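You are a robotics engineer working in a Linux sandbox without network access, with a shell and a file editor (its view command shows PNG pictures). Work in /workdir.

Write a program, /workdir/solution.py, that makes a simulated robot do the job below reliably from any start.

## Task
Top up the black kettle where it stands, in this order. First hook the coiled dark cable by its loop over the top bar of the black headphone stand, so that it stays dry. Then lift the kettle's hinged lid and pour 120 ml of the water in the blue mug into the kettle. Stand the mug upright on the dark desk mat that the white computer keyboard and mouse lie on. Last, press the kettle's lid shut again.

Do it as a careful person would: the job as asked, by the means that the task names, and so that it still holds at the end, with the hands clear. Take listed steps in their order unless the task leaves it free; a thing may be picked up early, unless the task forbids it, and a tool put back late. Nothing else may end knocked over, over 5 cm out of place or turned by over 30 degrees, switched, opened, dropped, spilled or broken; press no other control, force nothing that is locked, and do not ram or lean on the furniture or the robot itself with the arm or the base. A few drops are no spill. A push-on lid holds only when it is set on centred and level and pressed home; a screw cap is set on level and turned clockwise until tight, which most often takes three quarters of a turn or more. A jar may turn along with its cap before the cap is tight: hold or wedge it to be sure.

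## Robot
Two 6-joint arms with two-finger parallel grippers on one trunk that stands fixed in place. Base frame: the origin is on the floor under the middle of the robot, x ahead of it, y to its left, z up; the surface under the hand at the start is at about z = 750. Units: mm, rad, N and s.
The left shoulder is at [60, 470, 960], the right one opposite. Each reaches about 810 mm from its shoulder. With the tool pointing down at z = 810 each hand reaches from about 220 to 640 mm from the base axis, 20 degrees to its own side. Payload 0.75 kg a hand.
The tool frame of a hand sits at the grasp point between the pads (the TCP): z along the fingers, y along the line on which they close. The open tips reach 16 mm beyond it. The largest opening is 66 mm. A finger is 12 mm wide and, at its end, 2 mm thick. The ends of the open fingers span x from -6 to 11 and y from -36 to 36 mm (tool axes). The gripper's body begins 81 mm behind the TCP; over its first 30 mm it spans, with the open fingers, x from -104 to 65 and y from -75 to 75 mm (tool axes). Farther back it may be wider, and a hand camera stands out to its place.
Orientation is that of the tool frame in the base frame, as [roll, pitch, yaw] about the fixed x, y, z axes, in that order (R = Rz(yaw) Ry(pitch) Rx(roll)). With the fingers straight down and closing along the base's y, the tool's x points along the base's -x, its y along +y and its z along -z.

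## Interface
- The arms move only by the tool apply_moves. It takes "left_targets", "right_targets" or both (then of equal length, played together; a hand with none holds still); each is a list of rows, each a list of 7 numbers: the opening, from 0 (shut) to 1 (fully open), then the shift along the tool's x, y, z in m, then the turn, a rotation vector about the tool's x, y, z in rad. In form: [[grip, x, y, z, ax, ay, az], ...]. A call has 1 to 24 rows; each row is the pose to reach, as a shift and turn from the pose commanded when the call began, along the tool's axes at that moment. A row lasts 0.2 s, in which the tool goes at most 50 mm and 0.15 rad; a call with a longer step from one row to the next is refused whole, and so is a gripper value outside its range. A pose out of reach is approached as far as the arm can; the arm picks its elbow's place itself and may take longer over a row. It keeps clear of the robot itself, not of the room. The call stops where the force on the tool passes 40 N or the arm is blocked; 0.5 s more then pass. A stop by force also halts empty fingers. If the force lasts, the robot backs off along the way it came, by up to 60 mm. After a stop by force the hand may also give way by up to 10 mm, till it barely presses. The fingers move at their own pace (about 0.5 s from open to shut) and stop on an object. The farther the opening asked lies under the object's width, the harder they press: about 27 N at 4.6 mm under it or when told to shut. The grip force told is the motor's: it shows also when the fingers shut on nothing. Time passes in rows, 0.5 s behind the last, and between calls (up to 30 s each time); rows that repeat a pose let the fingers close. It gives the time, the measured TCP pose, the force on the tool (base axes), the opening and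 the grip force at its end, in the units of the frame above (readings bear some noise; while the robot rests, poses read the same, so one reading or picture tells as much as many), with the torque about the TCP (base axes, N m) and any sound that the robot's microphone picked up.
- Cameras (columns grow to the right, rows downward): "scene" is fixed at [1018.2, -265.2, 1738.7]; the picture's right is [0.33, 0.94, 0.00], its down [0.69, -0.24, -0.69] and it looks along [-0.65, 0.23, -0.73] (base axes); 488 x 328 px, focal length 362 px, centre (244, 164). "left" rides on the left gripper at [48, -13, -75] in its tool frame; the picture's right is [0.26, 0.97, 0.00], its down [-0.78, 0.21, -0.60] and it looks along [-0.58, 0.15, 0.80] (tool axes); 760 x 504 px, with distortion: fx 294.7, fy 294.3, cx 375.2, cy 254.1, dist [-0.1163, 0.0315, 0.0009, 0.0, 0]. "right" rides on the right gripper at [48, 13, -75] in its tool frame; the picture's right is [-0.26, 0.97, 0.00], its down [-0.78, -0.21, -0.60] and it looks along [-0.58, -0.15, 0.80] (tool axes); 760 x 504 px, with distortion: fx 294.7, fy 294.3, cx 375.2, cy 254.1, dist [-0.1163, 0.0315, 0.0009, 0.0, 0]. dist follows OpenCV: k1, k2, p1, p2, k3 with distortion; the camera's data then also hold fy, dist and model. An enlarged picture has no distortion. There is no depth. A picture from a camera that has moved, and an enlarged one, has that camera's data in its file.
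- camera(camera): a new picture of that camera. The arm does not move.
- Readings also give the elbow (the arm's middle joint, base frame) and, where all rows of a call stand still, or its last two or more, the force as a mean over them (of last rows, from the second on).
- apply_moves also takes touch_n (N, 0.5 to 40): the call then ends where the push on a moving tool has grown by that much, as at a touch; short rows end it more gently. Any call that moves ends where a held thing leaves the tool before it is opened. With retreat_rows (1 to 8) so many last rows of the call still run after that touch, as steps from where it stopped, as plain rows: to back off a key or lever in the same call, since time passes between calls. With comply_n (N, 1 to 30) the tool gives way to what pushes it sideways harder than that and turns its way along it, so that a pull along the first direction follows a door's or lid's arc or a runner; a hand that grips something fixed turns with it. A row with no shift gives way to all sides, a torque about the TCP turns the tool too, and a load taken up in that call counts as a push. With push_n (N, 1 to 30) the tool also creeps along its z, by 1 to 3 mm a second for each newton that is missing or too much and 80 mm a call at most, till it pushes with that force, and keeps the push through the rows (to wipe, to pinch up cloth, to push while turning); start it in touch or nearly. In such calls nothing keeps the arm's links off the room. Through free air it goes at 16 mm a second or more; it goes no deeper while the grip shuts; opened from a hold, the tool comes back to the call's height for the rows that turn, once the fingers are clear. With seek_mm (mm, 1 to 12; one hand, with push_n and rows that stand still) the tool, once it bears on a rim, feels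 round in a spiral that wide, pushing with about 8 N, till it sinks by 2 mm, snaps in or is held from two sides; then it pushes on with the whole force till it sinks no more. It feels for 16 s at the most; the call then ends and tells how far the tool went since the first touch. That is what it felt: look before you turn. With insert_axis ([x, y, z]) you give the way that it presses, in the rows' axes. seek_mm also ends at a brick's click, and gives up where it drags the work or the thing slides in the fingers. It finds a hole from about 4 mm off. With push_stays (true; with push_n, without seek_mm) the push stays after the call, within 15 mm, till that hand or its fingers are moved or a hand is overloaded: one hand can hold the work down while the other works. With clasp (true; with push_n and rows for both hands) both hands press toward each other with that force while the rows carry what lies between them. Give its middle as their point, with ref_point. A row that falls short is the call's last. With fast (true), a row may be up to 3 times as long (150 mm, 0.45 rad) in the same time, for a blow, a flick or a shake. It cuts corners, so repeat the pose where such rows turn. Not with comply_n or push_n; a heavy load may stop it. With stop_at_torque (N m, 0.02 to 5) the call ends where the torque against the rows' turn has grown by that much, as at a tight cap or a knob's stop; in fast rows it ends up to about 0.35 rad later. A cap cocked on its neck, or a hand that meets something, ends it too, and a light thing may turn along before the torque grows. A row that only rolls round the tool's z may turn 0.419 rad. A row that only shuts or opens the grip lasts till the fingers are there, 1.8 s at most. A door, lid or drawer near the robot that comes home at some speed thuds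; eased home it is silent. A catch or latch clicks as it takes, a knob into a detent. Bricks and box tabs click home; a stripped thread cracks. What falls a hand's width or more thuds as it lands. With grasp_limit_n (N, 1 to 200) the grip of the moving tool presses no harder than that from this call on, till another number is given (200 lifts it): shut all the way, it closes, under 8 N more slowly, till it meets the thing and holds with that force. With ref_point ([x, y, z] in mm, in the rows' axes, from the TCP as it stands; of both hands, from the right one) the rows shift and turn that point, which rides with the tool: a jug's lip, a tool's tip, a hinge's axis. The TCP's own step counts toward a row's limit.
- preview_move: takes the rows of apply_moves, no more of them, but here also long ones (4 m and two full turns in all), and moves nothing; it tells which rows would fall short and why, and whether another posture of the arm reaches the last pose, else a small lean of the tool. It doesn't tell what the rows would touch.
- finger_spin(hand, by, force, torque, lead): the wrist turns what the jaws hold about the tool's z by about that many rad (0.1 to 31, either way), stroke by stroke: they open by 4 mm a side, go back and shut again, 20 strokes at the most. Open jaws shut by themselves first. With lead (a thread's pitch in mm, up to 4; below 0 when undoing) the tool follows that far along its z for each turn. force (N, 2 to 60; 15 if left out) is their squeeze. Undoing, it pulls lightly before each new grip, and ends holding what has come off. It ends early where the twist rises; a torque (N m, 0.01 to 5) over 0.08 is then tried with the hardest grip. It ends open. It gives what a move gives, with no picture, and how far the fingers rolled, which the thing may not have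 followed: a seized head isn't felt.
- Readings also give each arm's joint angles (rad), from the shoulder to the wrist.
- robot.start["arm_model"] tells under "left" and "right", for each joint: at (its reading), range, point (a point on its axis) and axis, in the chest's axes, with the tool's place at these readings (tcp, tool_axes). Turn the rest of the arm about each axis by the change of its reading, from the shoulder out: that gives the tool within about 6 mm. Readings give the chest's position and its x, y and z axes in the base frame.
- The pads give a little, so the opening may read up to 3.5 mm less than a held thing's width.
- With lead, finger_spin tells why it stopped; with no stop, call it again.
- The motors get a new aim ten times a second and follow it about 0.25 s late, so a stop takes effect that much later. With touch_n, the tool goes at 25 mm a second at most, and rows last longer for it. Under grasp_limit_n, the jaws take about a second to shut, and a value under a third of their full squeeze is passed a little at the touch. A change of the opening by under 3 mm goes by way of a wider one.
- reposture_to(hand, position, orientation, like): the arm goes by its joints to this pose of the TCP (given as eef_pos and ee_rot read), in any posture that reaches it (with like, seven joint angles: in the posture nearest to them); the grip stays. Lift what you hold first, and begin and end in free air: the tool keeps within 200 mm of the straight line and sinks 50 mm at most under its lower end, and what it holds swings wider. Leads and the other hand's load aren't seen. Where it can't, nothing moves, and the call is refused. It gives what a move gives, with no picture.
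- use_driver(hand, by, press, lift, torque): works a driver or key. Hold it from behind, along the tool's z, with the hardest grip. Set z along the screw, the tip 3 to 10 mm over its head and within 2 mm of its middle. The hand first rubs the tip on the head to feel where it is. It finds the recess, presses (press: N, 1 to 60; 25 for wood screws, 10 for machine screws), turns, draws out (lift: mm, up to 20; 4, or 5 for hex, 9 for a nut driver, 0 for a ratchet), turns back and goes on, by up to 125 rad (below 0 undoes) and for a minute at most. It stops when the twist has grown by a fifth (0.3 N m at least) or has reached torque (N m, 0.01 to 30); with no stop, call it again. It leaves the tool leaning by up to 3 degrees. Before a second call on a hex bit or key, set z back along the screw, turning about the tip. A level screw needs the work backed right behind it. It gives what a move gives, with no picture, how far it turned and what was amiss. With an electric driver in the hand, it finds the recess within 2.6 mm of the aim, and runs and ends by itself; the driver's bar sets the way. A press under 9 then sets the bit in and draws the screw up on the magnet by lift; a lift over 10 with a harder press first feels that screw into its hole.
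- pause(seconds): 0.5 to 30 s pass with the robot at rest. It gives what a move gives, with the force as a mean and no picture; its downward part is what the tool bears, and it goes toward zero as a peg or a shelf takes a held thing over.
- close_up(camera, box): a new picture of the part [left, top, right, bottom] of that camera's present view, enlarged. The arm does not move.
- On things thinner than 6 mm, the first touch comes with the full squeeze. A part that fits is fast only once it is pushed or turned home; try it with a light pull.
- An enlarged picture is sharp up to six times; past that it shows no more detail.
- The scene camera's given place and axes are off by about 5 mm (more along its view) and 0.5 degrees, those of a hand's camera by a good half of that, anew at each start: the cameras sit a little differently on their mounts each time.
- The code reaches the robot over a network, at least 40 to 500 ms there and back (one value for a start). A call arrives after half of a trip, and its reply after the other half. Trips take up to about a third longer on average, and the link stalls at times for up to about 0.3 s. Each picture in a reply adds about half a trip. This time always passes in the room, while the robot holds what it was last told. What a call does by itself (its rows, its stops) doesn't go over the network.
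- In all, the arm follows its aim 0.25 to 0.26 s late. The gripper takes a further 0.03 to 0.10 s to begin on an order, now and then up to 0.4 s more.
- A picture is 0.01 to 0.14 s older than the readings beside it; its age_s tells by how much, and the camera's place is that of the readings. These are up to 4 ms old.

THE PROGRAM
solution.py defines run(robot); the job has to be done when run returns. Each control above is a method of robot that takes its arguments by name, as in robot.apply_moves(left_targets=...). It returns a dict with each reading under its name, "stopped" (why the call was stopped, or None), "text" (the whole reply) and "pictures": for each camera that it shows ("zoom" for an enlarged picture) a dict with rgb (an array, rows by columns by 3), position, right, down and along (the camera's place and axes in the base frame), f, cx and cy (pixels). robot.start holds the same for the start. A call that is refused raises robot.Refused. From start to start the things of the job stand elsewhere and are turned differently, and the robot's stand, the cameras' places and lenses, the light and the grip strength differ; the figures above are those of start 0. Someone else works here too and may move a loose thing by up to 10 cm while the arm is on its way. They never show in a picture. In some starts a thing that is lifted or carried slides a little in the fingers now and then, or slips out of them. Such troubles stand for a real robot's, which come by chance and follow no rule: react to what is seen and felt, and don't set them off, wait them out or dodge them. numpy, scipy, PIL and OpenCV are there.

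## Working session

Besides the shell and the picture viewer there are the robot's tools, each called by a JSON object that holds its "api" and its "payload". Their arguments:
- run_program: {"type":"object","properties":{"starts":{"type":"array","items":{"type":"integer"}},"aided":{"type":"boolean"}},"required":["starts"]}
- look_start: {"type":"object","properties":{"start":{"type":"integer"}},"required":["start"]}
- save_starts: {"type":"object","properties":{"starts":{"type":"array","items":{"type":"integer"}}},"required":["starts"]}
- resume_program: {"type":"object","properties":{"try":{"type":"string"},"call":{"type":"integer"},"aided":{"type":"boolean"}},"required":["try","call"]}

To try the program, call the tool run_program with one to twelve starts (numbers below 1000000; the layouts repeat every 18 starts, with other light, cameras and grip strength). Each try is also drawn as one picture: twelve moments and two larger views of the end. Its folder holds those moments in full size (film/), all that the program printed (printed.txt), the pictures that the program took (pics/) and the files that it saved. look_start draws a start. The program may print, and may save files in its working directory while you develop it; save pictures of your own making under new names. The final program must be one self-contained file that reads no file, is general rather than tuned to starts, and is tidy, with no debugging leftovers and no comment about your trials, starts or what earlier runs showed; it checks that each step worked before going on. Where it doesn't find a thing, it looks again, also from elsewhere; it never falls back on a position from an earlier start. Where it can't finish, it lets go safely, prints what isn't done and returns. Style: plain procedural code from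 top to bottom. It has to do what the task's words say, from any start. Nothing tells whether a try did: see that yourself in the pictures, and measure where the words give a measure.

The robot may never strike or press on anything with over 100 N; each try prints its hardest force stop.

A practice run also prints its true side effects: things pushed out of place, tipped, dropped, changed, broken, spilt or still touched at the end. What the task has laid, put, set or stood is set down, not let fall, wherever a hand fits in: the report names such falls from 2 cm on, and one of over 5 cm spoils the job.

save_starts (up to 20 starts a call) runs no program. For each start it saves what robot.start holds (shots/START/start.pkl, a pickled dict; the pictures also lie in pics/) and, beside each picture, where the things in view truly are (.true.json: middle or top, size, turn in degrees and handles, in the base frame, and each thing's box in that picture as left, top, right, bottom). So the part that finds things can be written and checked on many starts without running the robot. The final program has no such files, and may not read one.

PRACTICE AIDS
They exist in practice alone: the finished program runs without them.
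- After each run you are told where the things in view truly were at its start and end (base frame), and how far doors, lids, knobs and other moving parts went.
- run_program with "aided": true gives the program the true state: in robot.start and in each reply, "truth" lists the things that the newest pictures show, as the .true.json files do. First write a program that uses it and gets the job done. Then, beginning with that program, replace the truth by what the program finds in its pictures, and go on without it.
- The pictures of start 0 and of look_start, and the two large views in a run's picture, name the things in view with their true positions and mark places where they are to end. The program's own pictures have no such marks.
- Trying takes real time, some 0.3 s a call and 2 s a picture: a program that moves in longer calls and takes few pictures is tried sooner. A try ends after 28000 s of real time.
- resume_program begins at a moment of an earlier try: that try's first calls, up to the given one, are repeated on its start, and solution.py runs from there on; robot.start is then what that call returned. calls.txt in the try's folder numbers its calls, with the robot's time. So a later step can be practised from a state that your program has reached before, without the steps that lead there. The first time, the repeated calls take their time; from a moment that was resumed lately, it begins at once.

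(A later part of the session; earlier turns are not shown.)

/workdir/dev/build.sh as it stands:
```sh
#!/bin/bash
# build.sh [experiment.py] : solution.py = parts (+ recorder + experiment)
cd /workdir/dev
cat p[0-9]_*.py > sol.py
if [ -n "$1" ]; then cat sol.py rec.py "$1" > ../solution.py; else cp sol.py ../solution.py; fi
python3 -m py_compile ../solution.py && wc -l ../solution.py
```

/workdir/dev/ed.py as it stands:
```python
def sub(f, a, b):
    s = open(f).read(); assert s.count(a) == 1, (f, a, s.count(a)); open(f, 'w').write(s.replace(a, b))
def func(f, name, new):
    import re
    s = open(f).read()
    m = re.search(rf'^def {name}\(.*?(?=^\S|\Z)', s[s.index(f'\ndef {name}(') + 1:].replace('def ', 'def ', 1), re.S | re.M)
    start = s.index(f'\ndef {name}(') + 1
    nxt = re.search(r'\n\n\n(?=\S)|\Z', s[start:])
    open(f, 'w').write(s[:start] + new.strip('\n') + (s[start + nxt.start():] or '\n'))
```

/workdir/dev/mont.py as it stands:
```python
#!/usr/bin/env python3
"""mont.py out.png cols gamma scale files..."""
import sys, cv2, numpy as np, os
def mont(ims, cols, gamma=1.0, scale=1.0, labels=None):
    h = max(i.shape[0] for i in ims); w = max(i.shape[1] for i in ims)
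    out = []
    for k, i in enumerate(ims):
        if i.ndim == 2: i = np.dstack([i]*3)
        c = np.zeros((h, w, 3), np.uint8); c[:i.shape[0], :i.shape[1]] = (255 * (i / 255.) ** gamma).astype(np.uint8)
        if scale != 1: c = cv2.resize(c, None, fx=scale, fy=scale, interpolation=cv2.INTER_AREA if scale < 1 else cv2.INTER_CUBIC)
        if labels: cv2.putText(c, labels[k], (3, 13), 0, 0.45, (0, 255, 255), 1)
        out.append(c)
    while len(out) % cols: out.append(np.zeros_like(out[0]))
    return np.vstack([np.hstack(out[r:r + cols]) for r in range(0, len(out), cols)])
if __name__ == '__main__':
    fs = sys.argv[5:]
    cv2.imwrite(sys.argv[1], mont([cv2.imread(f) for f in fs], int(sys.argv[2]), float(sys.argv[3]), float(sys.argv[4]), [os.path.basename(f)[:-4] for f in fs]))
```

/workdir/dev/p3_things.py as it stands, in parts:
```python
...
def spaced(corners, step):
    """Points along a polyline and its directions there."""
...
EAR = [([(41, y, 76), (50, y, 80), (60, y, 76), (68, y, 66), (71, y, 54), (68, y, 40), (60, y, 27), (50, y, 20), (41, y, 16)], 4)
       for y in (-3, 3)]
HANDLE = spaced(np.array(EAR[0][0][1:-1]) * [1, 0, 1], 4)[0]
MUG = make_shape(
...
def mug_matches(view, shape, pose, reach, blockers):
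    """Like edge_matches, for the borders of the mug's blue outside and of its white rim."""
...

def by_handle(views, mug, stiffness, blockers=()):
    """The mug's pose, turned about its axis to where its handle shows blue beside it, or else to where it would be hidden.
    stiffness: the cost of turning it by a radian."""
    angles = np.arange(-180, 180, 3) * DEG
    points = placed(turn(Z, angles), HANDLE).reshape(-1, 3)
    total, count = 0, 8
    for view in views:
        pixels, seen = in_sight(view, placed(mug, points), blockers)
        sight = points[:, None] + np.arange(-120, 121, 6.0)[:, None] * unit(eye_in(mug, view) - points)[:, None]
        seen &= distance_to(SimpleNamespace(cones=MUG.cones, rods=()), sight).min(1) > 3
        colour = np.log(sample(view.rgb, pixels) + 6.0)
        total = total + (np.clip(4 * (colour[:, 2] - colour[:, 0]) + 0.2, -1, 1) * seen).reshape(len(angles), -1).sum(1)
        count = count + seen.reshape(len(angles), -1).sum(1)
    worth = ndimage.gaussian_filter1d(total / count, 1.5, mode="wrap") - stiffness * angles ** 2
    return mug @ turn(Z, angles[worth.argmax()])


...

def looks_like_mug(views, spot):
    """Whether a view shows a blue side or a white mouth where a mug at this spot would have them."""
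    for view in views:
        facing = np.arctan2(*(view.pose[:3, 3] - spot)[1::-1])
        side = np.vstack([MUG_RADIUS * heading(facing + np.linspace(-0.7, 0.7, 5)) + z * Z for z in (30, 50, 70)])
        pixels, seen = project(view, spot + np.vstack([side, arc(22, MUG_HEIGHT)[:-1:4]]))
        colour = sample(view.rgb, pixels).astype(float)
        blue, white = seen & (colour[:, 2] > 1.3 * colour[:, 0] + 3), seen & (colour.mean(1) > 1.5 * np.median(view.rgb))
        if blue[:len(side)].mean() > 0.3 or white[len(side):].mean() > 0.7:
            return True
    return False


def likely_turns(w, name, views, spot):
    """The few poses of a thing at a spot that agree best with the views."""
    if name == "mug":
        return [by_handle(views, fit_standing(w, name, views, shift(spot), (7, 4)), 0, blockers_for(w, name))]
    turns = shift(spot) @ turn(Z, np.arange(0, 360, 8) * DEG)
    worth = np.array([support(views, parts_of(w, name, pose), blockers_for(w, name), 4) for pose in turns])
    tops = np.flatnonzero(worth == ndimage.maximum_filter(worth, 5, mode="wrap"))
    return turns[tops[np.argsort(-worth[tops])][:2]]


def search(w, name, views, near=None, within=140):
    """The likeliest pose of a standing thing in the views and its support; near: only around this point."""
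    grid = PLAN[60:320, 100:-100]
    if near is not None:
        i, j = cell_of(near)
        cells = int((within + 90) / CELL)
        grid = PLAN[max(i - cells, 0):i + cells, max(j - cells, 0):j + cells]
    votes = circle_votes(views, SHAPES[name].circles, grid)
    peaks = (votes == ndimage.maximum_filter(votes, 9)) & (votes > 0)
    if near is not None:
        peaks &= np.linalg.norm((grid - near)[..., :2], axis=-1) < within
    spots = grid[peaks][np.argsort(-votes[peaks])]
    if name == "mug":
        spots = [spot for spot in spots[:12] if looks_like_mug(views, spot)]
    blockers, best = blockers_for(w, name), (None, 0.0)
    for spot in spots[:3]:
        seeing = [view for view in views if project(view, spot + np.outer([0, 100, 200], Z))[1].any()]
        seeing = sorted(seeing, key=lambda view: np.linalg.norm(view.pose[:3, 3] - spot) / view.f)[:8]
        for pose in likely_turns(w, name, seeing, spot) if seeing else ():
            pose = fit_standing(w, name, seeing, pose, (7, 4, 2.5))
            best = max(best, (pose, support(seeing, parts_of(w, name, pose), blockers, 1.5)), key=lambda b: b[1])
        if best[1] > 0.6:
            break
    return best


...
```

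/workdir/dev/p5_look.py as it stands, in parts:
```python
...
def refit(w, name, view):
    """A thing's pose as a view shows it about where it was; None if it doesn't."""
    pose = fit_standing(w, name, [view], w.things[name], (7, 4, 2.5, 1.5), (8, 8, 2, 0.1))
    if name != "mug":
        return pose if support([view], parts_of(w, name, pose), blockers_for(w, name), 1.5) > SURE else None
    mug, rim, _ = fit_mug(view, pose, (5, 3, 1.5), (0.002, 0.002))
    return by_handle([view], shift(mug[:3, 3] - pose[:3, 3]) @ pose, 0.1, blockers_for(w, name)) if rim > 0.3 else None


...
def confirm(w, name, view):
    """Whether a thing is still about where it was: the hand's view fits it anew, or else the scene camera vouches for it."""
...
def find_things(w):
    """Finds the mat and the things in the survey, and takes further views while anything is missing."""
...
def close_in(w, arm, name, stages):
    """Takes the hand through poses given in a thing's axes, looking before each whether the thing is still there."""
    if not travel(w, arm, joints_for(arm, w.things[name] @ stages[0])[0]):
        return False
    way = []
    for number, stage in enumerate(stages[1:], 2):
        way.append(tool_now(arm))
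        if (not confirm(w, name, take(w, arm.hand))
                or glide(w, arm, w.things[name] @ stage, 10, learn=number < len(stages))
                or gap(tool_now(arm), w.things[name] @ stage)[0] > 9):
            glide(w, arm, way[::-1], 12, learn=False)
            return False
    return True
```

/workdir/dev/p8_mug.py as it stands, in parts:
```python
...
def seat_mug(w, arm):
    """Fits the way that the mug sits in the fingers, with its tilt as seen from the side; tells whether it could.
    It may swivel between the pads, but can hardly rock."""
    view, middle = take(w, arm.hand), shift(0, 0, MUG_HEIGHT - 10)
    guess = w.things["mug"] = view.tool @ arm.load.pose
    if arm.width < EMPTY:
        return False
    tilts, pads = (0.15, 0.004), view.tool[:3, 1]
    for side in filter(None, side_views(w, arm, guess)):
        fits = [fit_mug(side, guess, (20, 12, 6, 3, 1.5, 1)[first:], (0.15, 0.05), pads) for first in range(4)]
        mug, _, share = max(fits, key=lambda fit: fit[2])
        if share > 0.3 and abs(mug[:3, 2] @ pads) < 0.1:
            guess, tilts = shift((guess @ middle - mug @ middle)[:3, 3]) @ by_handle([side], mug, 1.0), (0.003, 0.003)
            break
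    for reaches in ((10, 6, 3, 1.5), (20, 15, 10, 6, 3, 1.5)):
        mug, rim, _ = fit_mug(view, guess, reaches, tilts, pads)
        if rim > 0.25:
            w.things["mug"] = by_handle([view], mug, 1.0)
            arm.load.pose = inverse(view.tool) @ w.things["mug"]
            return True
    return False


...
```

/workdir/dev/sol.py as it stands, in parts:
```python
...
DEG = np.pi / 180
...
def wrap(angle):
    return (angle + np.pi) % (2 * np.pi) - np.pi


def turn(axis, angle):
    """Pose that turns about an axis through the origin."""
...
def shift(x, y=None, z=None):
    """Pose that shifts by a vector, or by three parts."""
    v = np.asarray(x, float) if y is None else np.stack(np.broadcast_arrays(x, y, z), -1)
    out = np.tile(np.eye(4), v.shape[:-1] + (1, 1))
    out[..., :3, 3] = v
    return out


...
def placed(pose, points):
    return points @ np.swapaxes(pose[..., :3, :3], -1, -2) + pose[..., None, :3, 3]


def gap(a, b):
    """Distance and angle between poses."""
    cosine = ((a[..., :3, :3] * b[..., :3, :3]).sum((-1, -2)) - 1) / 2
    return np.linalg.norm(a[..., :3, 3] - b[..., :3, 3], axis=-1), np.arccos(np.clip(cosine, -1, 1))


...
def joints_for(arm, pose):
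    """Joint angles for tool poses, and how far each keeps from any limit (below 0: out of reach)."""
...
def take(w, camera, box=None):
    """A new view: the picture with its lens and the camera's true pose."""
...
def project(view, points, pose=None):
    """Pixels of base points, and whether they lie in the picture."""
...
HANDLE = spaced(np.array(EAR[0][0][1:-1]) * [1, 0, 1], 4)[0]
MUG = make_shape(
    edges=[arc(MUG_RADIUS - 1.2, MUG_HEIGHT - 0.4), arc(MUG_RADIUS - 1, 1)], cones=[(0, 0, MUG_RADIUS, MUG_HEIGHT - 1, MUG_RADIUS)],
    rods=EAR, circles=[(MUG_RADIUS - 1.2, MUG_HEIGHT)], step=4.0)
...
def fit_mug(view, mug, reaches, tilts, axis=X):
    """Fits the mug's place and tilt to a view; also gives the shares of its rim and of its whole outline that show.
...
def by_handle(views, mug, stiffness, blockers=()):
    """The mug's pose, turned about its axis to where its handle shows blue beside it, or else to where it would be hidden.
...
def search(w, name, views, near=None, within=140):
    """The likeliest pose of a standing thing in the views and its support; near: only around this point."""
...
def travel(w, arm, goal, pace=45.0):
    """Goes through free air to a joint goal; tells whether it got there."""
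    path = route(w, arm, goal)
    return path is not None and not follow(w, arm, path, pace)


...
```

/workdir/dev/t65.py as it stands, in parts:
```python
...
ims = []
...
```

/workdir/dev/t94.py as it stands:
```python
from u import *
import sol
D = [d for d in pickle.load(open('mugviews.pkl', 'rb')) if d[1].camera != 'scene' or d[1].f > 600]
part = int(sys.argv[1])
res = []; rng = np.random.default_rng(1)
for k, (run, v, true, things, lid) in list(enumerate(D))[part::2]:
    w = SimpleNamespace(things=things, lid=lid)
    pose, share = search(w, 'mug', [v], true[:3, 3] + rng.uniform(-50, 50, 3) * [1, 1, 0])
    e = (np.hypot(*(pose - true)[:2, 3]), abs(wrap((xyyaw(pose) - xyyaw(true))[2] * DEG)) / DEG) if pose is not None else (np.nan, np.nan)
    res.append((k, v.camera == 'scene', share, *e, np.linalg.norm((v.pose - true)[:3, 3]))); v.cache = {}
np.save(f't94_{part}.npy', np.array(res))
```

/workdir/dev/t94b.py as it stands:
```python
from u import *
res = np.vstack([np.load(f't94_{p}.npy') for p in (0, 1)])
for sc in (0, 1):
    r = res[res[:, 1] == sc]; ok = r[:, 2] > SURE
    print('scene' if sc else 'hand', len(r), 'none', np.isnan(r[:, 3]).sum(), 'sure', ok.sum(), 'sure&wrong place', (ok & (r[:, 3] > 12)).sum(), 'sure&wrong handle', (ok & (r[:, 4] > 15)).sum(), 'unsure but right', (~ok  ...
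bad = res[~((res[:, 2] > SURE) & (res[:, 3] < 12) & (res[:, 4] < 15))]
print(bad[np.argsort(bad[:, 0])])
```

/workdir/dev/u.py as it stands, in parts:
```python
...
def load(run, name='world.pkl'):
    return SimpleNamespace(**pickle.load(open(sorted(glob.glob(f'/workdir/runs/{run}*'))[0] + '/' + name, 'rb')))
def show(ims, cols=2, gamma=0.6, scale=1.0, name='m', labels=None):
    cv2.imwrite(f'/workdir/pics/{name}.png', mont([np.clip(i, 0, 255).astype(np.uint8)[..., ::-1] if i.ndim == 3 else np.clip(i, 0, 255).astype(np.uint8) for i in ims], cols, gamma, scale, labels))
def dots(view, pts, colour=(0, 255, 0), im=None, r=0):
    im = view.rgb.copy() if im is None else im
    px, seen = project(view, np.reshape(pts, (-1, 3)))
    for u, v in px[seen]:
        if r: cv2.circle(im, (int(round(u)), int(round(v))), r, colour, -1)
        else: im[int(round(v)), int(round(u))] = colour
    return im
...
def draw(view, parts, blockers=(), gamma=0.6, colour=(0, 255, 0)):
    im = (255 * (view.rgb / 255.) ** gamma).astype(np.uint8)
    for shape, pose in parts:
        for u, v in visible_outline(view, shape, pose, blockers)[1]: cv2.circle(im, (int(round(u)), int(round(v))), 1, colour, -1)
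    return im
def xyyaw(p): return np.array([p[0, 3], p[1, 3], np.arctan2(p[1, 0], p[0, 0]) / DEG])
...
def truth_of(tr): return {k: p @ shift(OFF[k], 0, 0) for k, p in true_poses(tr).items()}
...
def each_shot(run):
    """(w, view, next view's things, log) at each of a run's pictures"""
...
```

```bash
cd /workdir/dev; cat > t96.py <<'E'
from u import *
D = [d for d in pickle.load(open('mugviews.pkl', 'rb')) if d[1].camera != 'scene' or d[1].f > 600]
ks = list(map(int, sys.argv[1:])); ims = []
for k in ks:
    run, v, true, things, lid = D[k]; w = SimpleNamespace(things=things, lid=lid)
    pose, share = search(w, 'mug', [v], true[:3, 3])
    im = draw(v, [(MUG, pose)] if pose is not None else [], gamma=0.7); im = dots(v, placed(true, HANDLE), (255, 0, 0), im, 1)
    c = project(v, true[:3, 3] + 50 * Z)[0]; r = 110 * v.f / np.linalg.norm((v.pose - true)[:3, 3])
    M = np.array([[170 / r, 0, 170 - c[0] * 170 / r], [0, 170 / r, 170 - c[1] * 170 / r]])
    ims.append(cv2.warpAffine(im, M, (340, 340))); print(k, run, v.call, share)
show(ims, 4, 1.0, 1.0, labels=list(map(str, ks)))
E
python t96.py 162 188 200 206 207 218 224 261 262 266 277 92
```

```text
162 030_start42 65 0.5884464320839609
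188 030_start49 134 0.5436200641971716
200 031_start2 107 0.5560987385879095
206 031_start2 178 0.5663331695090067
207 031_start2 179 0.5497569873914233
218 031_start3 106 0.6058016191229975
224 031_start3 123 0.6157859384776719
261 031_start8 153 0.2942724252101598
262 031_start8 154 0.0
266 031_start8 212 0.0
277 035_start25 132 0.6295854767337338
92 025_start34 96 0.4051699902535988
```

View /workdir/pics/m.png

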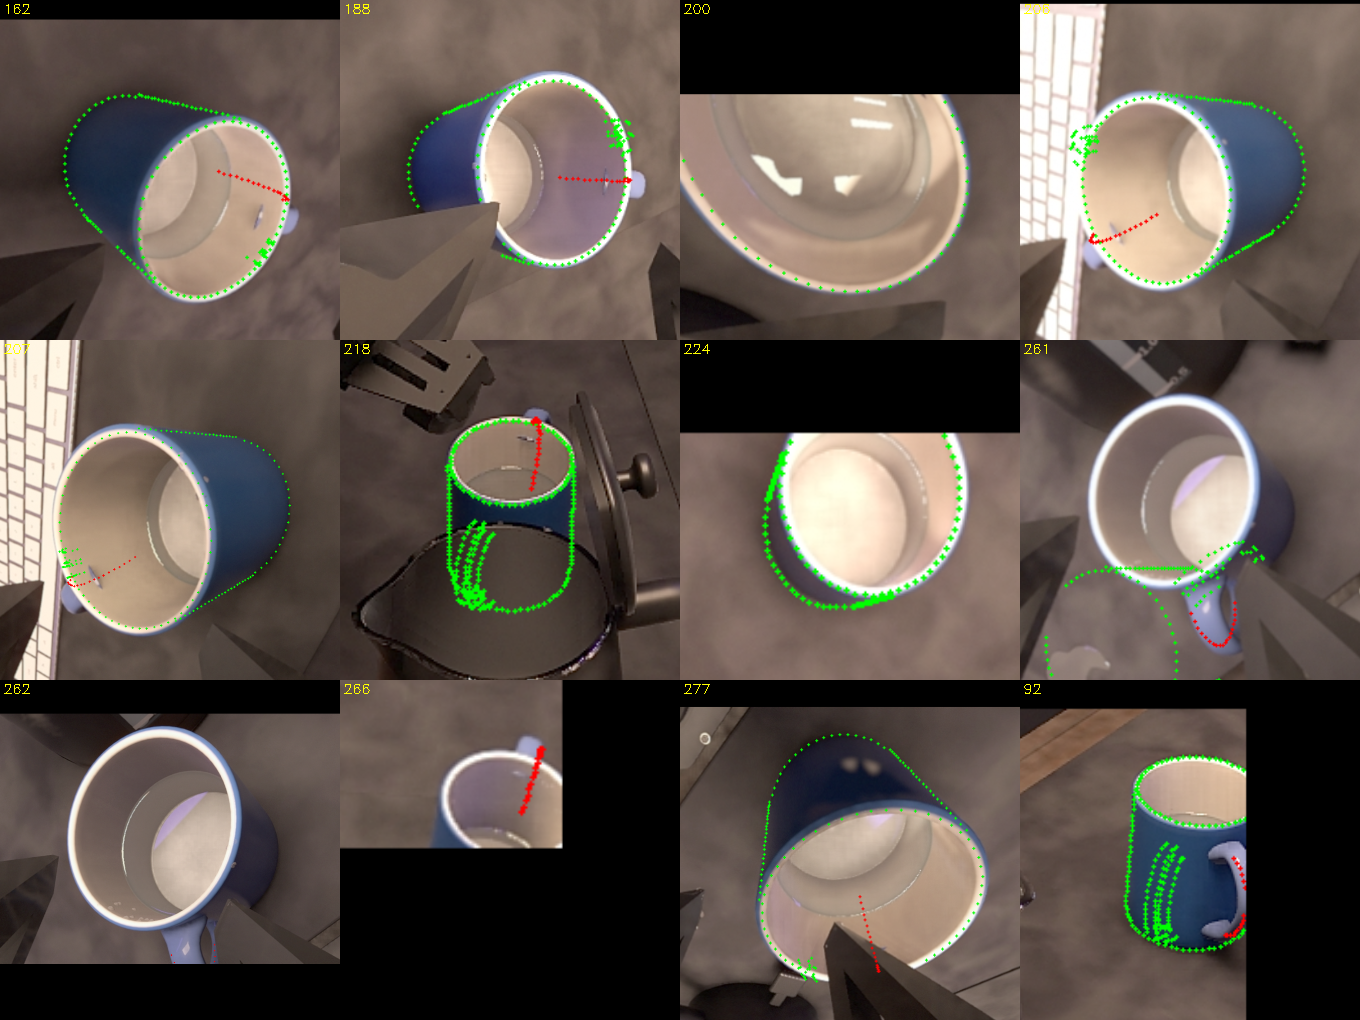

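```bash
cd /workdir/dev; cat > x.py <<'E'
from ed import *
import re
s = open('p3_things.py').read()
a = s.index('def looks_like_mug'); b = s.index('def likely_turns')
open('p3_things.py', 'w').write(s[:a] + s[b:])
sub('p3_things.py', '''        spots = [spot for spot in spots[:12] if looks_like_mug(views, spot)]
''', '''        spots = sorted(spots[:12], key=lambda spot: -max(len(mug_matches(view, MUG, shift(spot), 5, ())[0]) for view in views))
''')
sub('p3_things.py', 'HANDLE = spaced(np.array(EAR[0][0][1:-1]) * [1, 0, 1], 4)[0]', 'HANDLE = spaced([(50, 0, 82), (62, 0, 78), (70, 0, 67), (73, 0, 54), (70, 0, 39), (61, 0, 26), (50, 0, 18)], 4)[0]')
sub('p3_things.py', 'sight).min(1) > 3', 'sight).min(1) > 2')
E
python x.py; ./build.sh; time (python t94.py 0 & python t94.py 1; wait); python t94b.py
```

```text
1984 ../solution.py
hand 260 none 0 sure 253 sure&wrong place 3 sure&wrong handle 13 unsure but right 7
scene 35 none 0 sure 27 sure&wrong place 0 sure&wrong handle 0 unsure but right 8
[[  14.       0.       0.475    2.399  131.368  427.274]
 [  20.       0.       0.617    3.958   31.741  448.371]
 [  28.       0.       0.619   14.733    2.098  265.463]
 [  29.       0.       0.623   14.285    1.685  265.362]
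 [  41.       1.       0.337    4.354   90.856 1288.23 ]
 [  59.       0.       0.429    4.728    9.114  264.932]
 [  65.       0.       0.379   11.37   147.643  440.955]
 [  74.       0.       0.574    2.144  103.64   431.788]
 [  86.       0.       0.424    2.82    13.853  435.876]
 [  88.       0.       0.421    3.107   14.961  482.932]
 [  89.       0.       0.601    4.766  179.63   490.502]
 [  92.       1.       0.405    1.837   45.067 1232.791]
 [  93.       1.       0.404    2.02    45.414 1232.791]
 [  94.       1.       0.396    2.022   39.124 1232.791]
 [  95.       1.       0.401    1.969   38.357 1232.791]
 [ 110.       0.       0.648    2.93    33.447  464.481]
 [ 120.       0.       0.649    7.187   46.425  418.957]
 [ 128.       0.       0.437    7.071    0.18   478.289]
 [ 146.       0.       0.53    12.643    1.256  270.848]
 [ 150.       0.       0.472    2.326  169.254  430.468]
 [ 170.       0.       0.468    6.111   57.235  404.854]
 [ 192.       0.       0.371    4.968    0.389  485.598]
 [ 198.       0.       0.359    9.169    1.177  468.746]
 [ 200.       0.       0.556    7.488   89.369  232.924]
 [ 202.       0.       0.553    7.467   91.859  232.887]
 [ 211.       1.       0.352    3.329  177.243 1623.004]
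 [ 212.       1.       0.407    3.542  178.442 1623.004]
 [ 224.       0.       0.616    2.69    54.351  397.478]
 [ 262.       0.       0.559    6.622   23.744  253.5  ]
 [ 266.       1.       0.407    9.695    2.354 1380.658]
 [ 284.       0.       0.645    4.262   17.482  192.804]]
real	0m37.666s
user	1m7.755s
sys	0m3.246s
```

```bash
cd /workdir/dev; cat > t97.py <<'E'
from u import *
res = []; ims = []; rng = np.random.default_rng(0)
for d in sorted(glob.glob('/workdir/runs/026*') + glob.glob('/workdir/runs/030*')):
    run = os.path.basename(d)
    for w, v, nxt, L in each_shot(run):
        t = [t for t in L[v.call][2].get('truth', []) if t['name'] == 'mug']
        if not t or v.camera == 'scene' or not (v.loads[v.camera] and v.loads[v.camera][0] == 'mug') or t[0]['tilt'] > 15: continue
        mug, rim, _ = fit_mug(v, v.tool @ v.loads[v.camera][1], (10, 6, 3, 1.5), (0.15, 0.004), v.tool[:3, 1])
        if rim < 0.25: continue
        err = lambda p: wrap((xyyaw(p)[2] - t[0]['yaw']) * DEG) / DEG
        new = by_handle([v], mug, 1.0); off = by_handle([v], mug @ turn(Z, rng.choice([-20, 20]) * DEG), 1.0)
        res.append((err(mug), err(new), err(off)))
        if abs(err(new)) > 12 and len(ims) < 9: ims.append(dots(v, placed(new, HANDLE), (255, 0, 0), None, 2)); print(run, v.call, res[-1])
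        v.cache = {}
res = np.array(res); print(len(res), np.percentile(np.abs(res), [50, 90, 97, 100], axis=0))
if ims: show(ims, 3, 0.7, 0.6)
E
time python t97.py
```

```text
026_start16 94 (np.float64(-35.65844891401599), np.float64(-29.658393457013414), np.float64(-15.658083851799127))
026_start16 125 (np.float64(-34.08596203850968), np.float64(-28.085985280097898), np.float64(-14.086022785637217))
030_start44 116 (np.float64(-28.954537672177594), np.float64(-43.96874843373127), np.float64(-5.855054317189901))
030_start48 91 (np.float64(36.556212112048904), np.float64(36.556212112048904), np.float64(56.556618552892004))
030_start49 85 (np.float64(-137.5020557763952), np.float64(-137.5020557763952), np.float64(-117.46755965964756))
030_start49 88 (np.float64(-137.604192362587), np.float64(-137.604192362587), np.float64(-157.60943786732284))
030_start49 116 (np.float64(-149.1276789066592), np.float64(-149.1276789066592), np.float64(-166.14322445962773))
030_start49 119 (np.float64(-148.77117671079716), np.float64(-148.77117671079716), np.float64(-128.71673488203987))
030_start49 150 (np.float64(-156.1937623151674), np.float64(-156.1937623151674), np.float64(-136.18674059549986))
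97 [[  1.837   2.237   5.391]
 [ 18.743  18.396  29.703]
 [148.814 148.814 138.757]
 [156.437 156.437 170.438]]
real	0m12.730s
user	0m11.312s
sys	0m1.357s
```

View /workdir/pics/m.png

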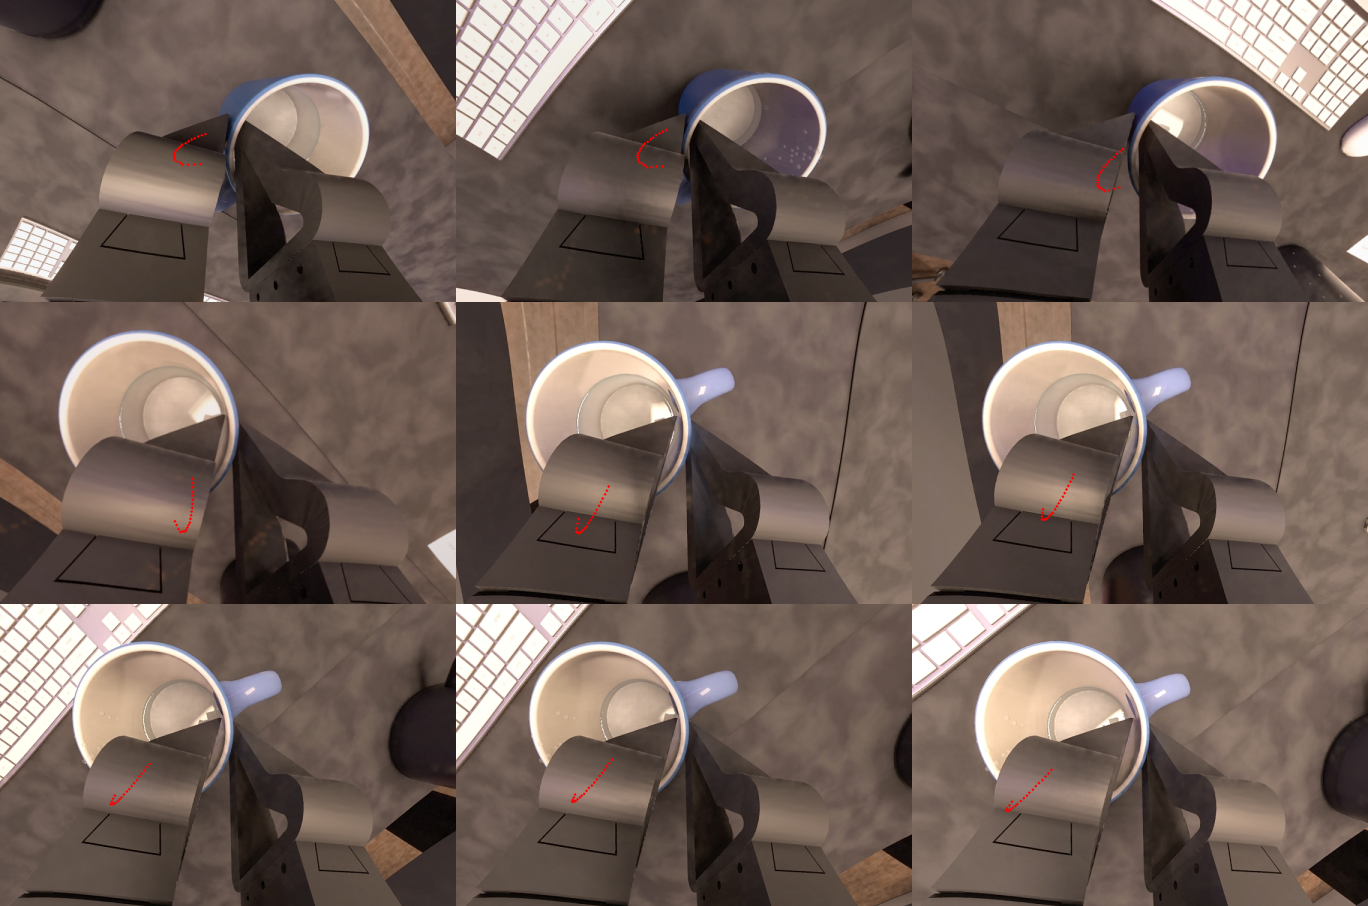

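```bash
cd /workdir/dev; cat > x.py <<'E'
from ed import *
sub('p3_things.py', '''def by_handle(views, mug, stiffness, blockers=()):
    """The mug's pose, turned about its axis to where its handle shows blue beside it, or else to where it would be hidden.
    stiffness: the cost of turning it by a radian."""''', '''def by_handle(views, mug, blockers=()):
    """The mug's pose, turned to where its handle shows blue beside it, or else as little as it takes to hide the handle."""''')
sub('p3_things.py', '- stiffness * angles ** 2', '+ 0.2 / (1 + (angles / 0.6) ** 2)')
sub('p3_things.py', '(7, 4)), 0, blockers_for', '(7, 4)), blockers_for')
sub('p5_look.py', "@ pose, 0.1, blockers_for", "@ pose, blockers_for")
sub('p8_mug.py', "by_handle([side], mug, 1.0)", "by_handle([side], mug)")
sub('p8_mug.py', "by_handle([view], mug, 1.0)", "by_handle([view], mug)")
sub('p5_look.py', '''    if not travel(w, arm, joints_for(arm, w.things[name] @ stages[0])[0]):
        return False
    way = []
''', '''    planned, way = w.things[name], []
    if not travel(w, arm, joints_for(arm, planned @ stages[0])[0]):
        return False
''')
sub('p5_look.py', '''        if (not confirm(w, name, take(w, arm.hand))
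''', '''        if (not confirm(w, name, take(w, arm.hand)) or gap(planned, w.things[name])[1] > 25 * DEG
''')
E
python x.py; ./build.sh; sed -i 's/by_handle(\[v\], mug, 1.0)/by_handle([v], mug)/; s/ \* DEG), 1.0)/ * DEG))/' t97.py; python t97.py;  time (python t94.py 0 & python t94.py 1; wait); python t94b.py | head -2
cat > t98.py <<'E'
# the survey's search on all recorded starts
from u import *
done = set()
for d in sorted(glob.glob('/workdir/runs/02[5-9]*') + glob.glob('/workdir/runs/03*'))[::-1]:
    st = int(d.split('start')[1])
    if st in done or st % 2 != int(sys.argv[1]) or not os.path.exists(d + '/find_things.pkl'): continue
    done.add(st)
    w = SimpleNamespace(**pickle.load(open(d + '/find_things.pkl', 'rb'))); true = truth_of(w.truth)['mug']; old = w.things['mug']
    w.things = {'kettle': w.things['kettle']}
    t0 = time.time(); pose, share = search(w, 'mug', w.views)
    f = lambda p: f"{np.hypot(*(p - true)[:2, 3]):.1f} mm {wrap((xyyaw(p) - xyyaw(true))[2] * DEG) / DEG:.0f} deg"
    print(st, 'old', f(old), 'new', f(pose), round(share, 2), round(time.time() - t0, 1))
E
(python t98.py 0 & python t98.py 1; wait)
```

```text
1983 ../solution.py
026_start16 94 (np.float64(-35.65844891401599), np.float64(-29.658393457013414), np.float64(-15.658083851799127))
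026_start16 125 (np.float64(-34.08596203850968), np.float64(-28.085985280097898), np.float64(-14.086022785637217))
030_start44 116 (np.float64(-28.954537672177594), np.float64(-46.96594717305898), np.float64(-5.855054317189901))
030_start48 91 (np.float64(36.556212112048904), np.float64(36.556212112048904), np.float64(56.556618552892004))
97 [[  1.837   2.18    3.237]
 [ 18.743   5.87   24.201]
 [148.814  28.275  28.622]
 [156.437  46.966  56.557]]
hand 260 none 0 sure 254 sure&wrong place 3 sure&wrong handle 13 unsure but right 6
scene 35 none 0 sure 34 sure&wrong place 0 sure&wrong handle 8 unsure but right 1
8 old 5.7 mm 2 deg new 5.7 mm 0 deg 0.66 2.9
6 old 7.9 mm -0 deg new 8.1 mm -0 deg 0.68 3.3
18 old 3.2 mm 3 deg new 3.1 mm 3 deg 0.7 3.1
4 old 6.9 mm 1 deg new 6.8 mm 1 deg 0.63 2.9
2 old 9.3 mm -0 deg new 10.0 mm -2 deg 0.65 2.6
48 old 5.7 mm 1 deg new 5.6 mm 0 deg 0.64 3.2
44 old 6.6 mm 1 deg new 7.5 mm -1 deg 0.6 4.5
42 old 8.4 mm -7 deg new 8.5 mm -1 deg 0.66 3.3
40 old 6.7 mm 0 deg new 6.4 mm 0 deg 0.65 2.9
38 old 9.5 mm 0 deg new 9.3 mm 0 deg 0.66 2.6
28 old 5.1 mm 0 deg new 5.3 mm -2 deg 0.65 3.5
16 old 2.2 mm 1 deg new 2.5 mm -0 deg 0.67 3.0
34 old 3.3 mm -6 deg new 3.3 mm -1 deg 0.64 3.1
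22 old 6.4 mm 0 deg new 6.3 mm 0 deg 0.64 3.4
20 old 9.1 mm 0 deg new 9.1 mm -0 deg 0.65 3.0
9 old 5.9 mm 0 deg new 6.3 mm -0 deg 0.64 3.4
25 old 0.7 mm -0 deg new 0.8 mm -3 deg 0.66 3.2
1 old 3.6 mm -0 deg new 3.7 mm -1 deg 0.7 3.2
3 old 2.9 mm 3 deg new 2.9 mm -2 deg 0.6 2.9
49 old 2.2 mm -155 deg new 2.0 mm 0 deg 0.62 3.9
45 old 4.2 mm 0 deg new 5.0 mm -0 deg 0.63 3.2
39 old 2.3 mm 2 deg new 2.4 mm -3 deg 0.65 3.4
53 old 1.7 mm -1 deg new 1.8 mm -1 deg 0.68 3.2
43 old 2.0 mm -1 deg new 1.4 mm -1 deg 0.64 2.8
37 old 3.4 mm 2 deg new 3.8 mm -2 deg 0.69 2.9
29 old 7.0 mm -0 deg new 7.1 mm -2 deg 0.67 3.2
23 old 9.8 mm -4 deg new 9.9 mm 1 deg 0.62 3.6
35 old 3.2 mm -0 deg new 2.9 mm -1 deg 0.66 3.6
33 old 1.6 mm 3 deg new 1.6 mm -1 deg 0.63 3.1
21 old 1.8 mm 3 deg new 1.8 mm 1 deg 0.67 3.3
19 old 3.2 mm 3 deg new 3.5 mm -2 deg 0.66 2.6
real	0m43.459s
user	1m21.203s
sys	0m3.964s
```

```bash
cd /workdir/dev; sed -n 100,260p p1_arm.py; cat p4_plan.py
```

```text
def make_arm(start, hand):
    model = start["arm_model"][hand]
    points, ranges = np.array(model["point"]), np.array(model["range"])[JOINTS]
    upper = points[3] - points[1]
    outward = np.cross(model["axis"][1], Z)
    return SimpleNamespace(
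        hand=hand, side=np.sign(model["axis"][0][2]), low=ranges[:, 0], high=ranges[:, 1],
        shoulder=np.round(start["chest position"]) + points[1], upper=np.linalg.norm(upper),
        crank=np.arctan2(upper @ outward, upper[2]) - model["at"][1],
        fore=np.linalg.norm(points[5] - points[3]), reach=np.linalg.norm(model["tcp"] - points[5]),
        offsets=np.zeros(6), mount=np.eye(4), order=None, lean=np.zeros(6), bias=np.zeros(6),
        opening=FULL_OPEN, load=None)


def links(arm, q):
    """Frames at the shoulder, the elbow and the wrist, and the tool's pose."""
    q = np.moveaxis(q, -1, 0)
    shoulder = shift(arm.shoulder) @ turn(Z, arm.side * q[0]) @ turn(Y, q[1] + arm.crank)
    elbow = shoulder @ shift(0, 0, arm.upper) @ turn(Y, q[2] - arm.crank)
    wrist = elbow @ shift(0, 0, arm.fore) @ turn(Z, arm.side * q[3]) @ turn(Y, q[4])
    return shoulder, elbow, wrist, wrist @ shift(0, 0, arm.reach) @ turn(Z, arm.side * q[5])


def tool_at(arm, q):
    return links(arm, q)[3]


def joints_for(arm, pose):
    """Joint angles for tool poses, and how far each keeps from any limit (below 0: out of reach)."""
    wrist = pose[..., :3, 3] - arm.reach * pose[..., :3, 2] - arm.shoulder
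    swing = np.arctan2(wrist[..., 1], wrist[..., 0])
    out = np.hypot(wrist[..., 0], wrist[..., 1])
    cosine = ((wrist ** 2).sum(-1) - arm.upper ** 2 - arm.fore ** 2) / (2 * arm.upper * arm.fore)
    bend = np.arccos(np.clip(cosine, -1, 1))
    rise = np.arctan2(out, wrist[..., 2]) - np.arctan2(arm.fore * np.sin(bend), arm.upper + arm.fore * np.cos(bend))
    r = inverse(turn(Z, swing) @ turn(Y, rise + bend)) @ pose
    q = np.stack([arm.side * swing, rise - arm.crank, bend + arm.crank,
                  arm.side * np.arctan2(r[..., 1, 2], r[..., 0, 2]), np.arccos(np.clip(r[..., 2, 2], -1, 1)),
                  arm.side * np.arctan2(r[..., 2, 1], -r[..., 2, 0])], -1)
    return q, joint_room(arm, q)


def joint_room(arm, q):
    """Least angle left to a joint's end, to a stretched elbow or to a straight wrist."""
    ends = np.minimum(q - arm.low, arm.high - q).min(-1) - 4 * DEG
    return np.minimum.reduce([ends, (q[..., 2] - arm.crank - 40 * DEG) / 1.2, q[..., 4] - 14 * DEG,
                              100 * DEG - np.abs(q[..., 0])])


def droop(arm, q):
    shoulder, elbow, wrist, _ = links(arm, q)
    s, e, w = (frame[..., :3, 3] / 1000 for frame in (shoulder, elbow, wrist))
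    hand = w + 0.07 * wrist[..., :3, 2]
    at_wrist = np.cross(hand - w, -8.8 * Z)
    at_elbow = np.cross(hand - e, -8.8 * Z) + np.cross((w - e) / 2, -6.9 * Z)
    at_shoulder = at_elbow + np.cross(e - s, -19.6 * Z)
    pairs = [(at_shoulder, Z), (at_shoulder, shoulder[..., :3, 1]), (at_elbow, shoulder[..., :3, 1]),
             (at_wrist, arm.side * elbow[..., :3, 2]), (at_wrist, wrist[..., :3, 1]), (at_wrist, wrist[..., :3, 2])]
    return DROOP * np.stack([(torque * axis).sum(-1) for torque, axis in pairs], -1)


def note(w, reply):
    """Keeps the newest readings."""
    for arm in w.arms.values():
        if arm.hand + "_eef_pos" not in reply:
            continue
        arm.read = shift(reply[arm.hand + "_eef_pos"])
        arm.read[:3, :3] = Rotation.from_euler("xyz", reply[arm.hand + "_ee_rot"]).as_matrix()
        arm.motors = np.array(reply[arm.hand + "_joint angles"])[JOINTS]
        arm.width = reply[arm.hand + "_width"]
    return reply


def joints_now(arm):
    return arm.motors + arm.offsets


def true_tool(arm, motors, read, offsets):
    return tool_at(arm, motors + offsets) @ inverse(tool_at(arm, motors)) @ read


def tool_now(arm):
    return true_tool(arm, arm.motors, arm.read, arm.offsets)


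def anchor(w, arm):
    """Orders the arm to where it is, so that the pose that rows count from is known."""
    arm.order = arm.motors - droop(arm, arm.motors) - arm.bias
    arm.lean = np.zeros(6)
    pose = tool_at(arm, arm.order)
    note(w, w.robot.reposture_to(hand=arm.hand, position=pose[:3, 3].tolist(),
                                 orientation=Rotation.from_matrix(pose[:3, :3]).as_euler("xyz").tolist(),
                                 like=np.insert(arm.order, 2, 0).tolist()))


def send(w, arm, orders, **options):
    """Plays motor angles as rows; tells why they were stopped, if they were."""
    way = [arm.order]
    for q in orders:
        poses = tool_at(arm, np.linspace(way[-1], q, 9))
        far, turned = gap(poses[:-1], poses[1:])
        way.extend(np.linspace(way[-1], q, int(8 * max(far.max() / 46, turned.max() / 0.14)) + 2)[1:])
    for first in range(1, len(way), 24):
        steps = inverse(tool_at(arm, arm.order)) @ tool_at(arm, np.array(way[first:first + 24]))
        rows = np.column_stack([np.full(len(steps), arm.opening / FULL_OPEN), steps[:, :3, 3] / 1000,
                                Rotation.from_matrix(steps[:, :3, :3]).as_rotvec()])
        reply = note(w, w.robot.apply_moves(**{arm.hand + "_targets": rows.tolist()}, **options))
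        arm.order = way[first + len(steps) - 1]
        if reply["stopped"]:
            anchor(w, arm)
            return reply["stopped"]
    return None


def play(w, arm, path, **options):
    """Goes to one joint goal a row, leading each joint by its friction and sag."""
    goals, orders = np.vstack([joints_now(arm), path]) - arm.offsets, []
    for before, goal in zip(goals, goals[1:]):
        arm.lean = np.clip(arm.lean + (goal - before) / (0.15 * DEG), -1, 1)
        orders.append(goal - droop(arm, goal) - arm.bias + PLAY * arm.lean)
    return send(w, arm, orders, **options)


def follow(w, arm, path, pace=30.0, learn=True, **options):
    """Follows a dense joint path at up to `pace` mm a row; in free air it learns from where it comes to rest."""
    path = np.vstack([joints_now(arm), path])
    poses = tool_at(arm, path)
    far, turned = gap(poses[:-1], poses[1:])
    length = np.r_[0, np.cumsum(np.maximum.reduce([far, 250 * turned, 200 * np.abs(np.diff(path, axis=0)).max(1)]))]
    calls = int(length[-1] / (pace * 13)) + 1
    count = max(3, int(1.6 * length[-1] / calls / pace) + 1)
    progress = (1 - np.cos(np.pi * np.arange(1, count + 1) / count)) / 2
    for call in range(calls):
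        goals = np.column_stack([np.interp((call + progress) * length[-1] / calls, length, column) for column in path.T])
        stopped = play(w, arm, goals, **options)
        if stopped:
            return stopped
        if learn:
            arm.bias += 0.7 * (joints_now(arm) - goals[-1]) * (np.abs(arm.lean) > 0.9)
    return None


def grip(w, arm, opening, **options):
    """Moves the fingers alone and gives the width that they reach."""
    arm.opening = opening
    send(w, arm, [arm.order] * 3, **options)
    return arm.width


# ---------------------------------------------------------------- keeping clear
# Arms and what they hold are sets of balls: rows of x, y, z and radius.

FINGER = np.array([(x, 1.2 - 0.075 * z + r, z, r) for z in (14, 9, 2, -8, -21, -37, -56) for r in [3.5 - 0.157 * z]
                   for x in np.linspace(0.33 * z - 10.3 + r, 15.5 - 0.47 * z - r, 3)])
PALM = np.array([(x, y, -83, 16) for x in (-11, 16) for y in (-61, -37, -12, 12, 37, 61)]
                + [(50, y, -80, 19) for y in (-18, 18)] + [(-5, 0, z, 41) for z in (-120, -160, -200)]
                + [(-85, y, z, 27) for y in (-10, 10) for z in (-108, -128)] + [(-50, 0, -135, 28)], float)
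LOADS = {"mug": np.array([(0, 0, z, 40) for z in (35, 55, 68)] + [(*p, 9) for p in spaced(arc(32, 88), 16)[0]]
                         + [(*p, 9) for p in spaced(arc(32, 8), 16)[0]] + [(*a, 8) for a, _, _ in MUG.rods]),
         "cable": np.array([(*p, 6) for p in spaced(arc(COIL, COIL_Z), 9)[0]]
                           + [(x, y, 6, 7) for x in (44, 56, 68, 80) for y in (-12, 12)])}
PLATFORM = np.array([182, 842])   # the front and the top of the robot's stand


def has(arm, name):
    return arm.load is not None and arm.load.name == name


def finger_balls(width):
    one = FINGER + [0, width / 2, 0, 0]
    return np.vstack([one, one * [1, -1, 1, 1]])


def carried(pose, balls):
    at = placed(pose, balls[:, :3])
    return np.concatenate([at, np.broadcast_to(balls[:, 3:], at.shape[:-1] + (1,))], -1)


def arm_balls(arm, q):
    """Balls of the hand's body, the forearm and the upper arm."""
    shoulder, elbow, _, tool = links(arm, q)
    return np.concatenate([carried(tool, PALM), carried(elbow, np.array([(0, 0, z, 38.0) for z in range(0, 300, 45)])),
                           carried(shoulder, np.array([(0, 0, z, 42.0) for z in (170, 235)]))], -2)


def in_the_way(arm, camera):
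    """Balls of an arm that may block another camera's sight than its own, and of the cable in its hand."""
    q, balls = joints_now(arm), [np.zeros((0, 4))]
    if camera != arm.hand:
        balls += [arm_balls(arm, q), carried(tool_at(arm, q), finger_balls(arm.width))]
    if has(arm, "cable"):
        balls.append(carried(tool_at(arm, q) @ arm.load.pose, LOADS["cable"] + [0, 0, 0, 1.5]))
    return np.vstack(balls)


def obstacles(w, lid=None):
    """The things in the room by name, as (shape, pose)."""
    held = [arm.load.name for arm in w.arms.values() if arm.load]
    found = {name: (SHAPES[name], pose) for name, pose in w.things.items() if name not in held}
    if "kettle" in found:
        found["lid"] = (LID, lid_pose(w.things["kettle"], w.lid if lid is None else lid))
    return found


def room_left(w, arm, balls, skip=()):
    """Least distance, over the last but one axis, of balls from everything that isn't skipped."""
    at, radius = balls[..., :3], balls[..., 3]
    over = np.stack([at[..., 0] - PLATFORM[0], at[..., 2] - PLATFORM[1]], -1)
    free = np.minimum(np.linalg.norm(over.clip(min=0), axis=-1), np.hypot(at[..., 0] + 60, at[..., 1]) - 90)
    if "desk" not in skip:
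        free = np.minimum(free, at[..., 2] - DESK)
    if w.mat is not None:
        free = np.minimum(free, np.maximum(w.mat.clutter[cell_of(at)], at[..., 2] - DESK - 45))
    for other in w.arms.values():
        free = np.minimum(free, np.linalg.norm(at - other.shoulder + 30 * Z, axis=-1) - 85)
        if other is not arm:
            _, elbow, _, tool = links(other, joints_now(other))
            bulk = [carried(tool, np.array([(0, 0, -30, 70.0), (-20, 0, -120, 105)])),
                    carried(elbow, np.array([(0, 0, z, 55.0) for z in (0, 80, 160, 240)]))]
            if other.load:
                bulk.append(carried(tool @ other.load.pose, np.array([(10, 0, 45, 80.0)])))
            for *centre, size in np.vstack(bulk):
                free = np.minimum(free, np.linalg.norm(at - centre, axis=-1) - size)
    for name, (shape, pose) in obstacles(w).items():
        if name not in skip:
            local = placed(inverse(pose), at)
            near = np.linalg.norm(local - shape.middle, axis=-1) < shape.size + radius + 50
            free[near] = np.minimum(free[near], distance_to(shape, local[near]))
    return np.minimum((free - radius).min(-1), 50)


def clearance(w, arm, q, width=None, touched=(), load=None, skip=()):
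    """Room around the arm; the fingers and the load may meet what is `touched`, and nothing minds what is skipped."""
    tool, load = tool_at(arm, q), load or arm.load
    front = carried(tool, finger_balls(arm.opening if width is None else width))
    if load:
        front = np.concatenate([front, carried(tool @ load.pose, LOADS[load.name])], -2)
        skip = (*skip, load.name)
    return np.minimum(room_left(w, arm, front, (*touched, *skip)), room_left(w, arm, arm_balls(arm, q), skip))


def joint_path(arm, poses):
    """Joint angles along rows of poses, and the least room that each row leaves the joints (below 0: no way)."""
    q, room = joints_for(arm, poses)
    jump = np.abs(np.diff(q, axis=-2)).max((-1, -2))
    return q, np.where(jump < 1.0, room.min(-1), -1)


def tilt_of(pose):
    return np.arccos(np.clip(pose[..., 2, 2], -1, 1))


def mug_tilt(arm, q):
    if has(arm, "mug"):
        return tilt_of(tool_at(arm, q) @ arm.load.pose)
    return np.zeros(q.shape[:-1])


def righted(mug, share=1.0):
    """The mug's pose with a share of its tilt taken out, turning about the middle of its rim."""
    top = mug[:3, 3] + MUG_HEIGHT * mug[:3, 2]
    return shift(top) @ turn(unit(np.cross(mug[:3, 2], Z)), share * tilt_of(mug)) @ shift(-top) @ mug


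def carries(arm, goal):
    """Joint paths on which the held mug turns and tilts steadily, bowed this way or that; the shortest first."""
    top = arm.load.pose @ shift(0, 0, MUG_HEIGHT)
    ends = tool_at(arm, np.array([joints_now(arm), goal])) @ top
    tilts = unit(np.cross(ends[:, 2, :3], Z)) * tilt_of(ends)[:, None]
    level = ends @ turn(unit(tilts), -tilt_of(ends))
    yaws = np.arctan2(level[:, 1, 0], level[:, 0, 0])
    random, count = np.random.default_rng(0), 1200
    steady, boldness = np.linspace(0, 1, 41), np.linspace(0, 1, count)[:, None] ** 0.5
    bow = boldness * np.sin(np.pi * steady)
    early = steady + bow * random.uniform(-0.3, 0.3, (3, count, 1))
    detour = random.normal([0, 0, 70], 80, (count, 1, 3)) * np.sqrt(bow * boldness)[..., None]
    swing = wrap(yaws[1] - yaws[0])
    swing = swing - 2 * np.pi * np.sign(swing) * (np.arange(count) % 2)[:, None]
    tilt = tilts[0] + early[0, ..., None] * (tilts[1] - tilts[0])
    tops = (shift(ends[0, :3, 3] + early[1, ..., None] * (ends[1, :3, 3] - ends[0, :3, 3]) + detour)
            @ turn(Z, yaws[0] + early[2] * swing) @ turn(unit(tilt), np.linalg.norm(tilt, axis=-1)))
    q, room = joint_path(arm, tops @ inverse(top))
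    steps = np.abs(np.diff(q, axis=1)).max(-1)
    length = np.linalg.norm(np.diff(tops[..., :3, 3], axis=1), axis=-1).sum(1) + 100 * steps.sum(1) + 600 * steps.max(1)
    return q[ranked(300 * ease(room + 4 * DEG, 16 * DEG) - length, 300)]


def by_trees(arm, goal, clear):
    """A joint path to a goal, found by growing a random tree from either end; None if they don't meet."""
    start, random = joints_now(arm), np.random.default_rng(0)
    trees = [(start, None)], [(goal, None)]

    def nearest(tree, q):
        return min(tree, key=lambda node: np.abs((node[0] - q) * [3, 3, 2, 1, 1, 0.5]).sum())
    for count in range(1500):
        ours, theirs = trees[count % 2], trees[1 - count % 2]
        aim = start + random.random() * (goal - start) + random.normal(size=6) * [0.4, 0.5, 0.5, 0.6, 0.6, 0.6]
        node = nearest(ours, aim)
        q = node[0] + (aim - node[0]) * min(1, random.uniform(0.1, 0.6) / np.abs(aim - node[0]).max())
        if mug_tilt(arm, q) > 8 * DEG:
            mug = tool_at(arm, q) @ arm.load.pose
            q = joints_for(arm, righted(mug, random.uniform(0.2, 1)) @ inverse(arm.load.pose))[0]
        if not clear(joint_line(node[0], q)):
            continue
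        ours.append((q, node))
        meeting = nearest(theirs, q)
        if clear(joint_line(q, meeting[0])):
            way = []
            for node in (ours[-1], meeting)[::1 - 2 * (count % 2)]:
                way.reverse()
                while node:
                    way.append(node[0])
                    node = node[1]
            path, at = [], 0
            while at < len(way) - 1:
                ahead = next(k for k in range(len(way) - 1, at, -1) if k == at + 1 or clear(joint_line(way[at], way[k])))
                path.append(joint_line(way[at], way[ahead]))
                at = ahead
            return np.vstack(path)
    return None


def route(w, arm, goal):
    """A joint path through free air to a goal, or None. Only near its ends may it have as little room as they have."""
    ends = np.array([joints_now(arm), goal])
    end_room, end_joints, end_tilt = clearance(w, arm, ends), joint_room(arm, ends), mug_tilt(arm, ends)
    plain = carries(arm, goal) if has(arm, "mug") else [joint_line(*ends)]

    def clear(path):
        away = np.maximum(np.abs(path[:, None] - ends).max(-1) - 0.1, 0)
        return ((joint_room(arm, path) >= np.minimum(0, (end_joints - 0.02 + 0.1 * away).min(1))).all()
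                and (mug_tilt(arm, path) <= np.maximum(12 * DEG, (end_tilt + 0.05 - 0.2 * away).max(1))).all()
                and (clearance(w, arm, path) >= np.minimum(margin, (end_room - 1.5 + 40 * away).min(1))).all())
    for margin in (25, 14):
        path = next(filter(clear, plain), None)
        path = by_trees(arm, goal, clear) if path is None else path
        if path is not None:
            return path
    return None


def travel(w, arm, goal, pace=45.0):
    """Goes through free air to a joint goal; tells whether it got there."""
    path = route(w, arm, goal)
    return path is not None and not follow(w, arm, path, pace)


def glide(w, arm, poses, pace=15.0, **options):
    """Takes the tool along straight lines through poses; tells why it didn't get there, if so."""
    poses = [tool_now(arm), *np.reshape(poses, (-1, 4, 4))]
    dense = np.vstack([between(a, b, int(max(np.multiply(gap(a, b), (0.2, 30)))) + 2)[1:] for a, b in zip(poses, poses[1:])])
    q, room = joints_for(arm, dense)
    if room.min() < -3.5 * DEG or np.abs(np.diff(np.vstack([joints_now(arm), q]), axis=0)).max() > 0.7:
        return "out of reach"
    return follow(w, arm, q, pace, **options)
```

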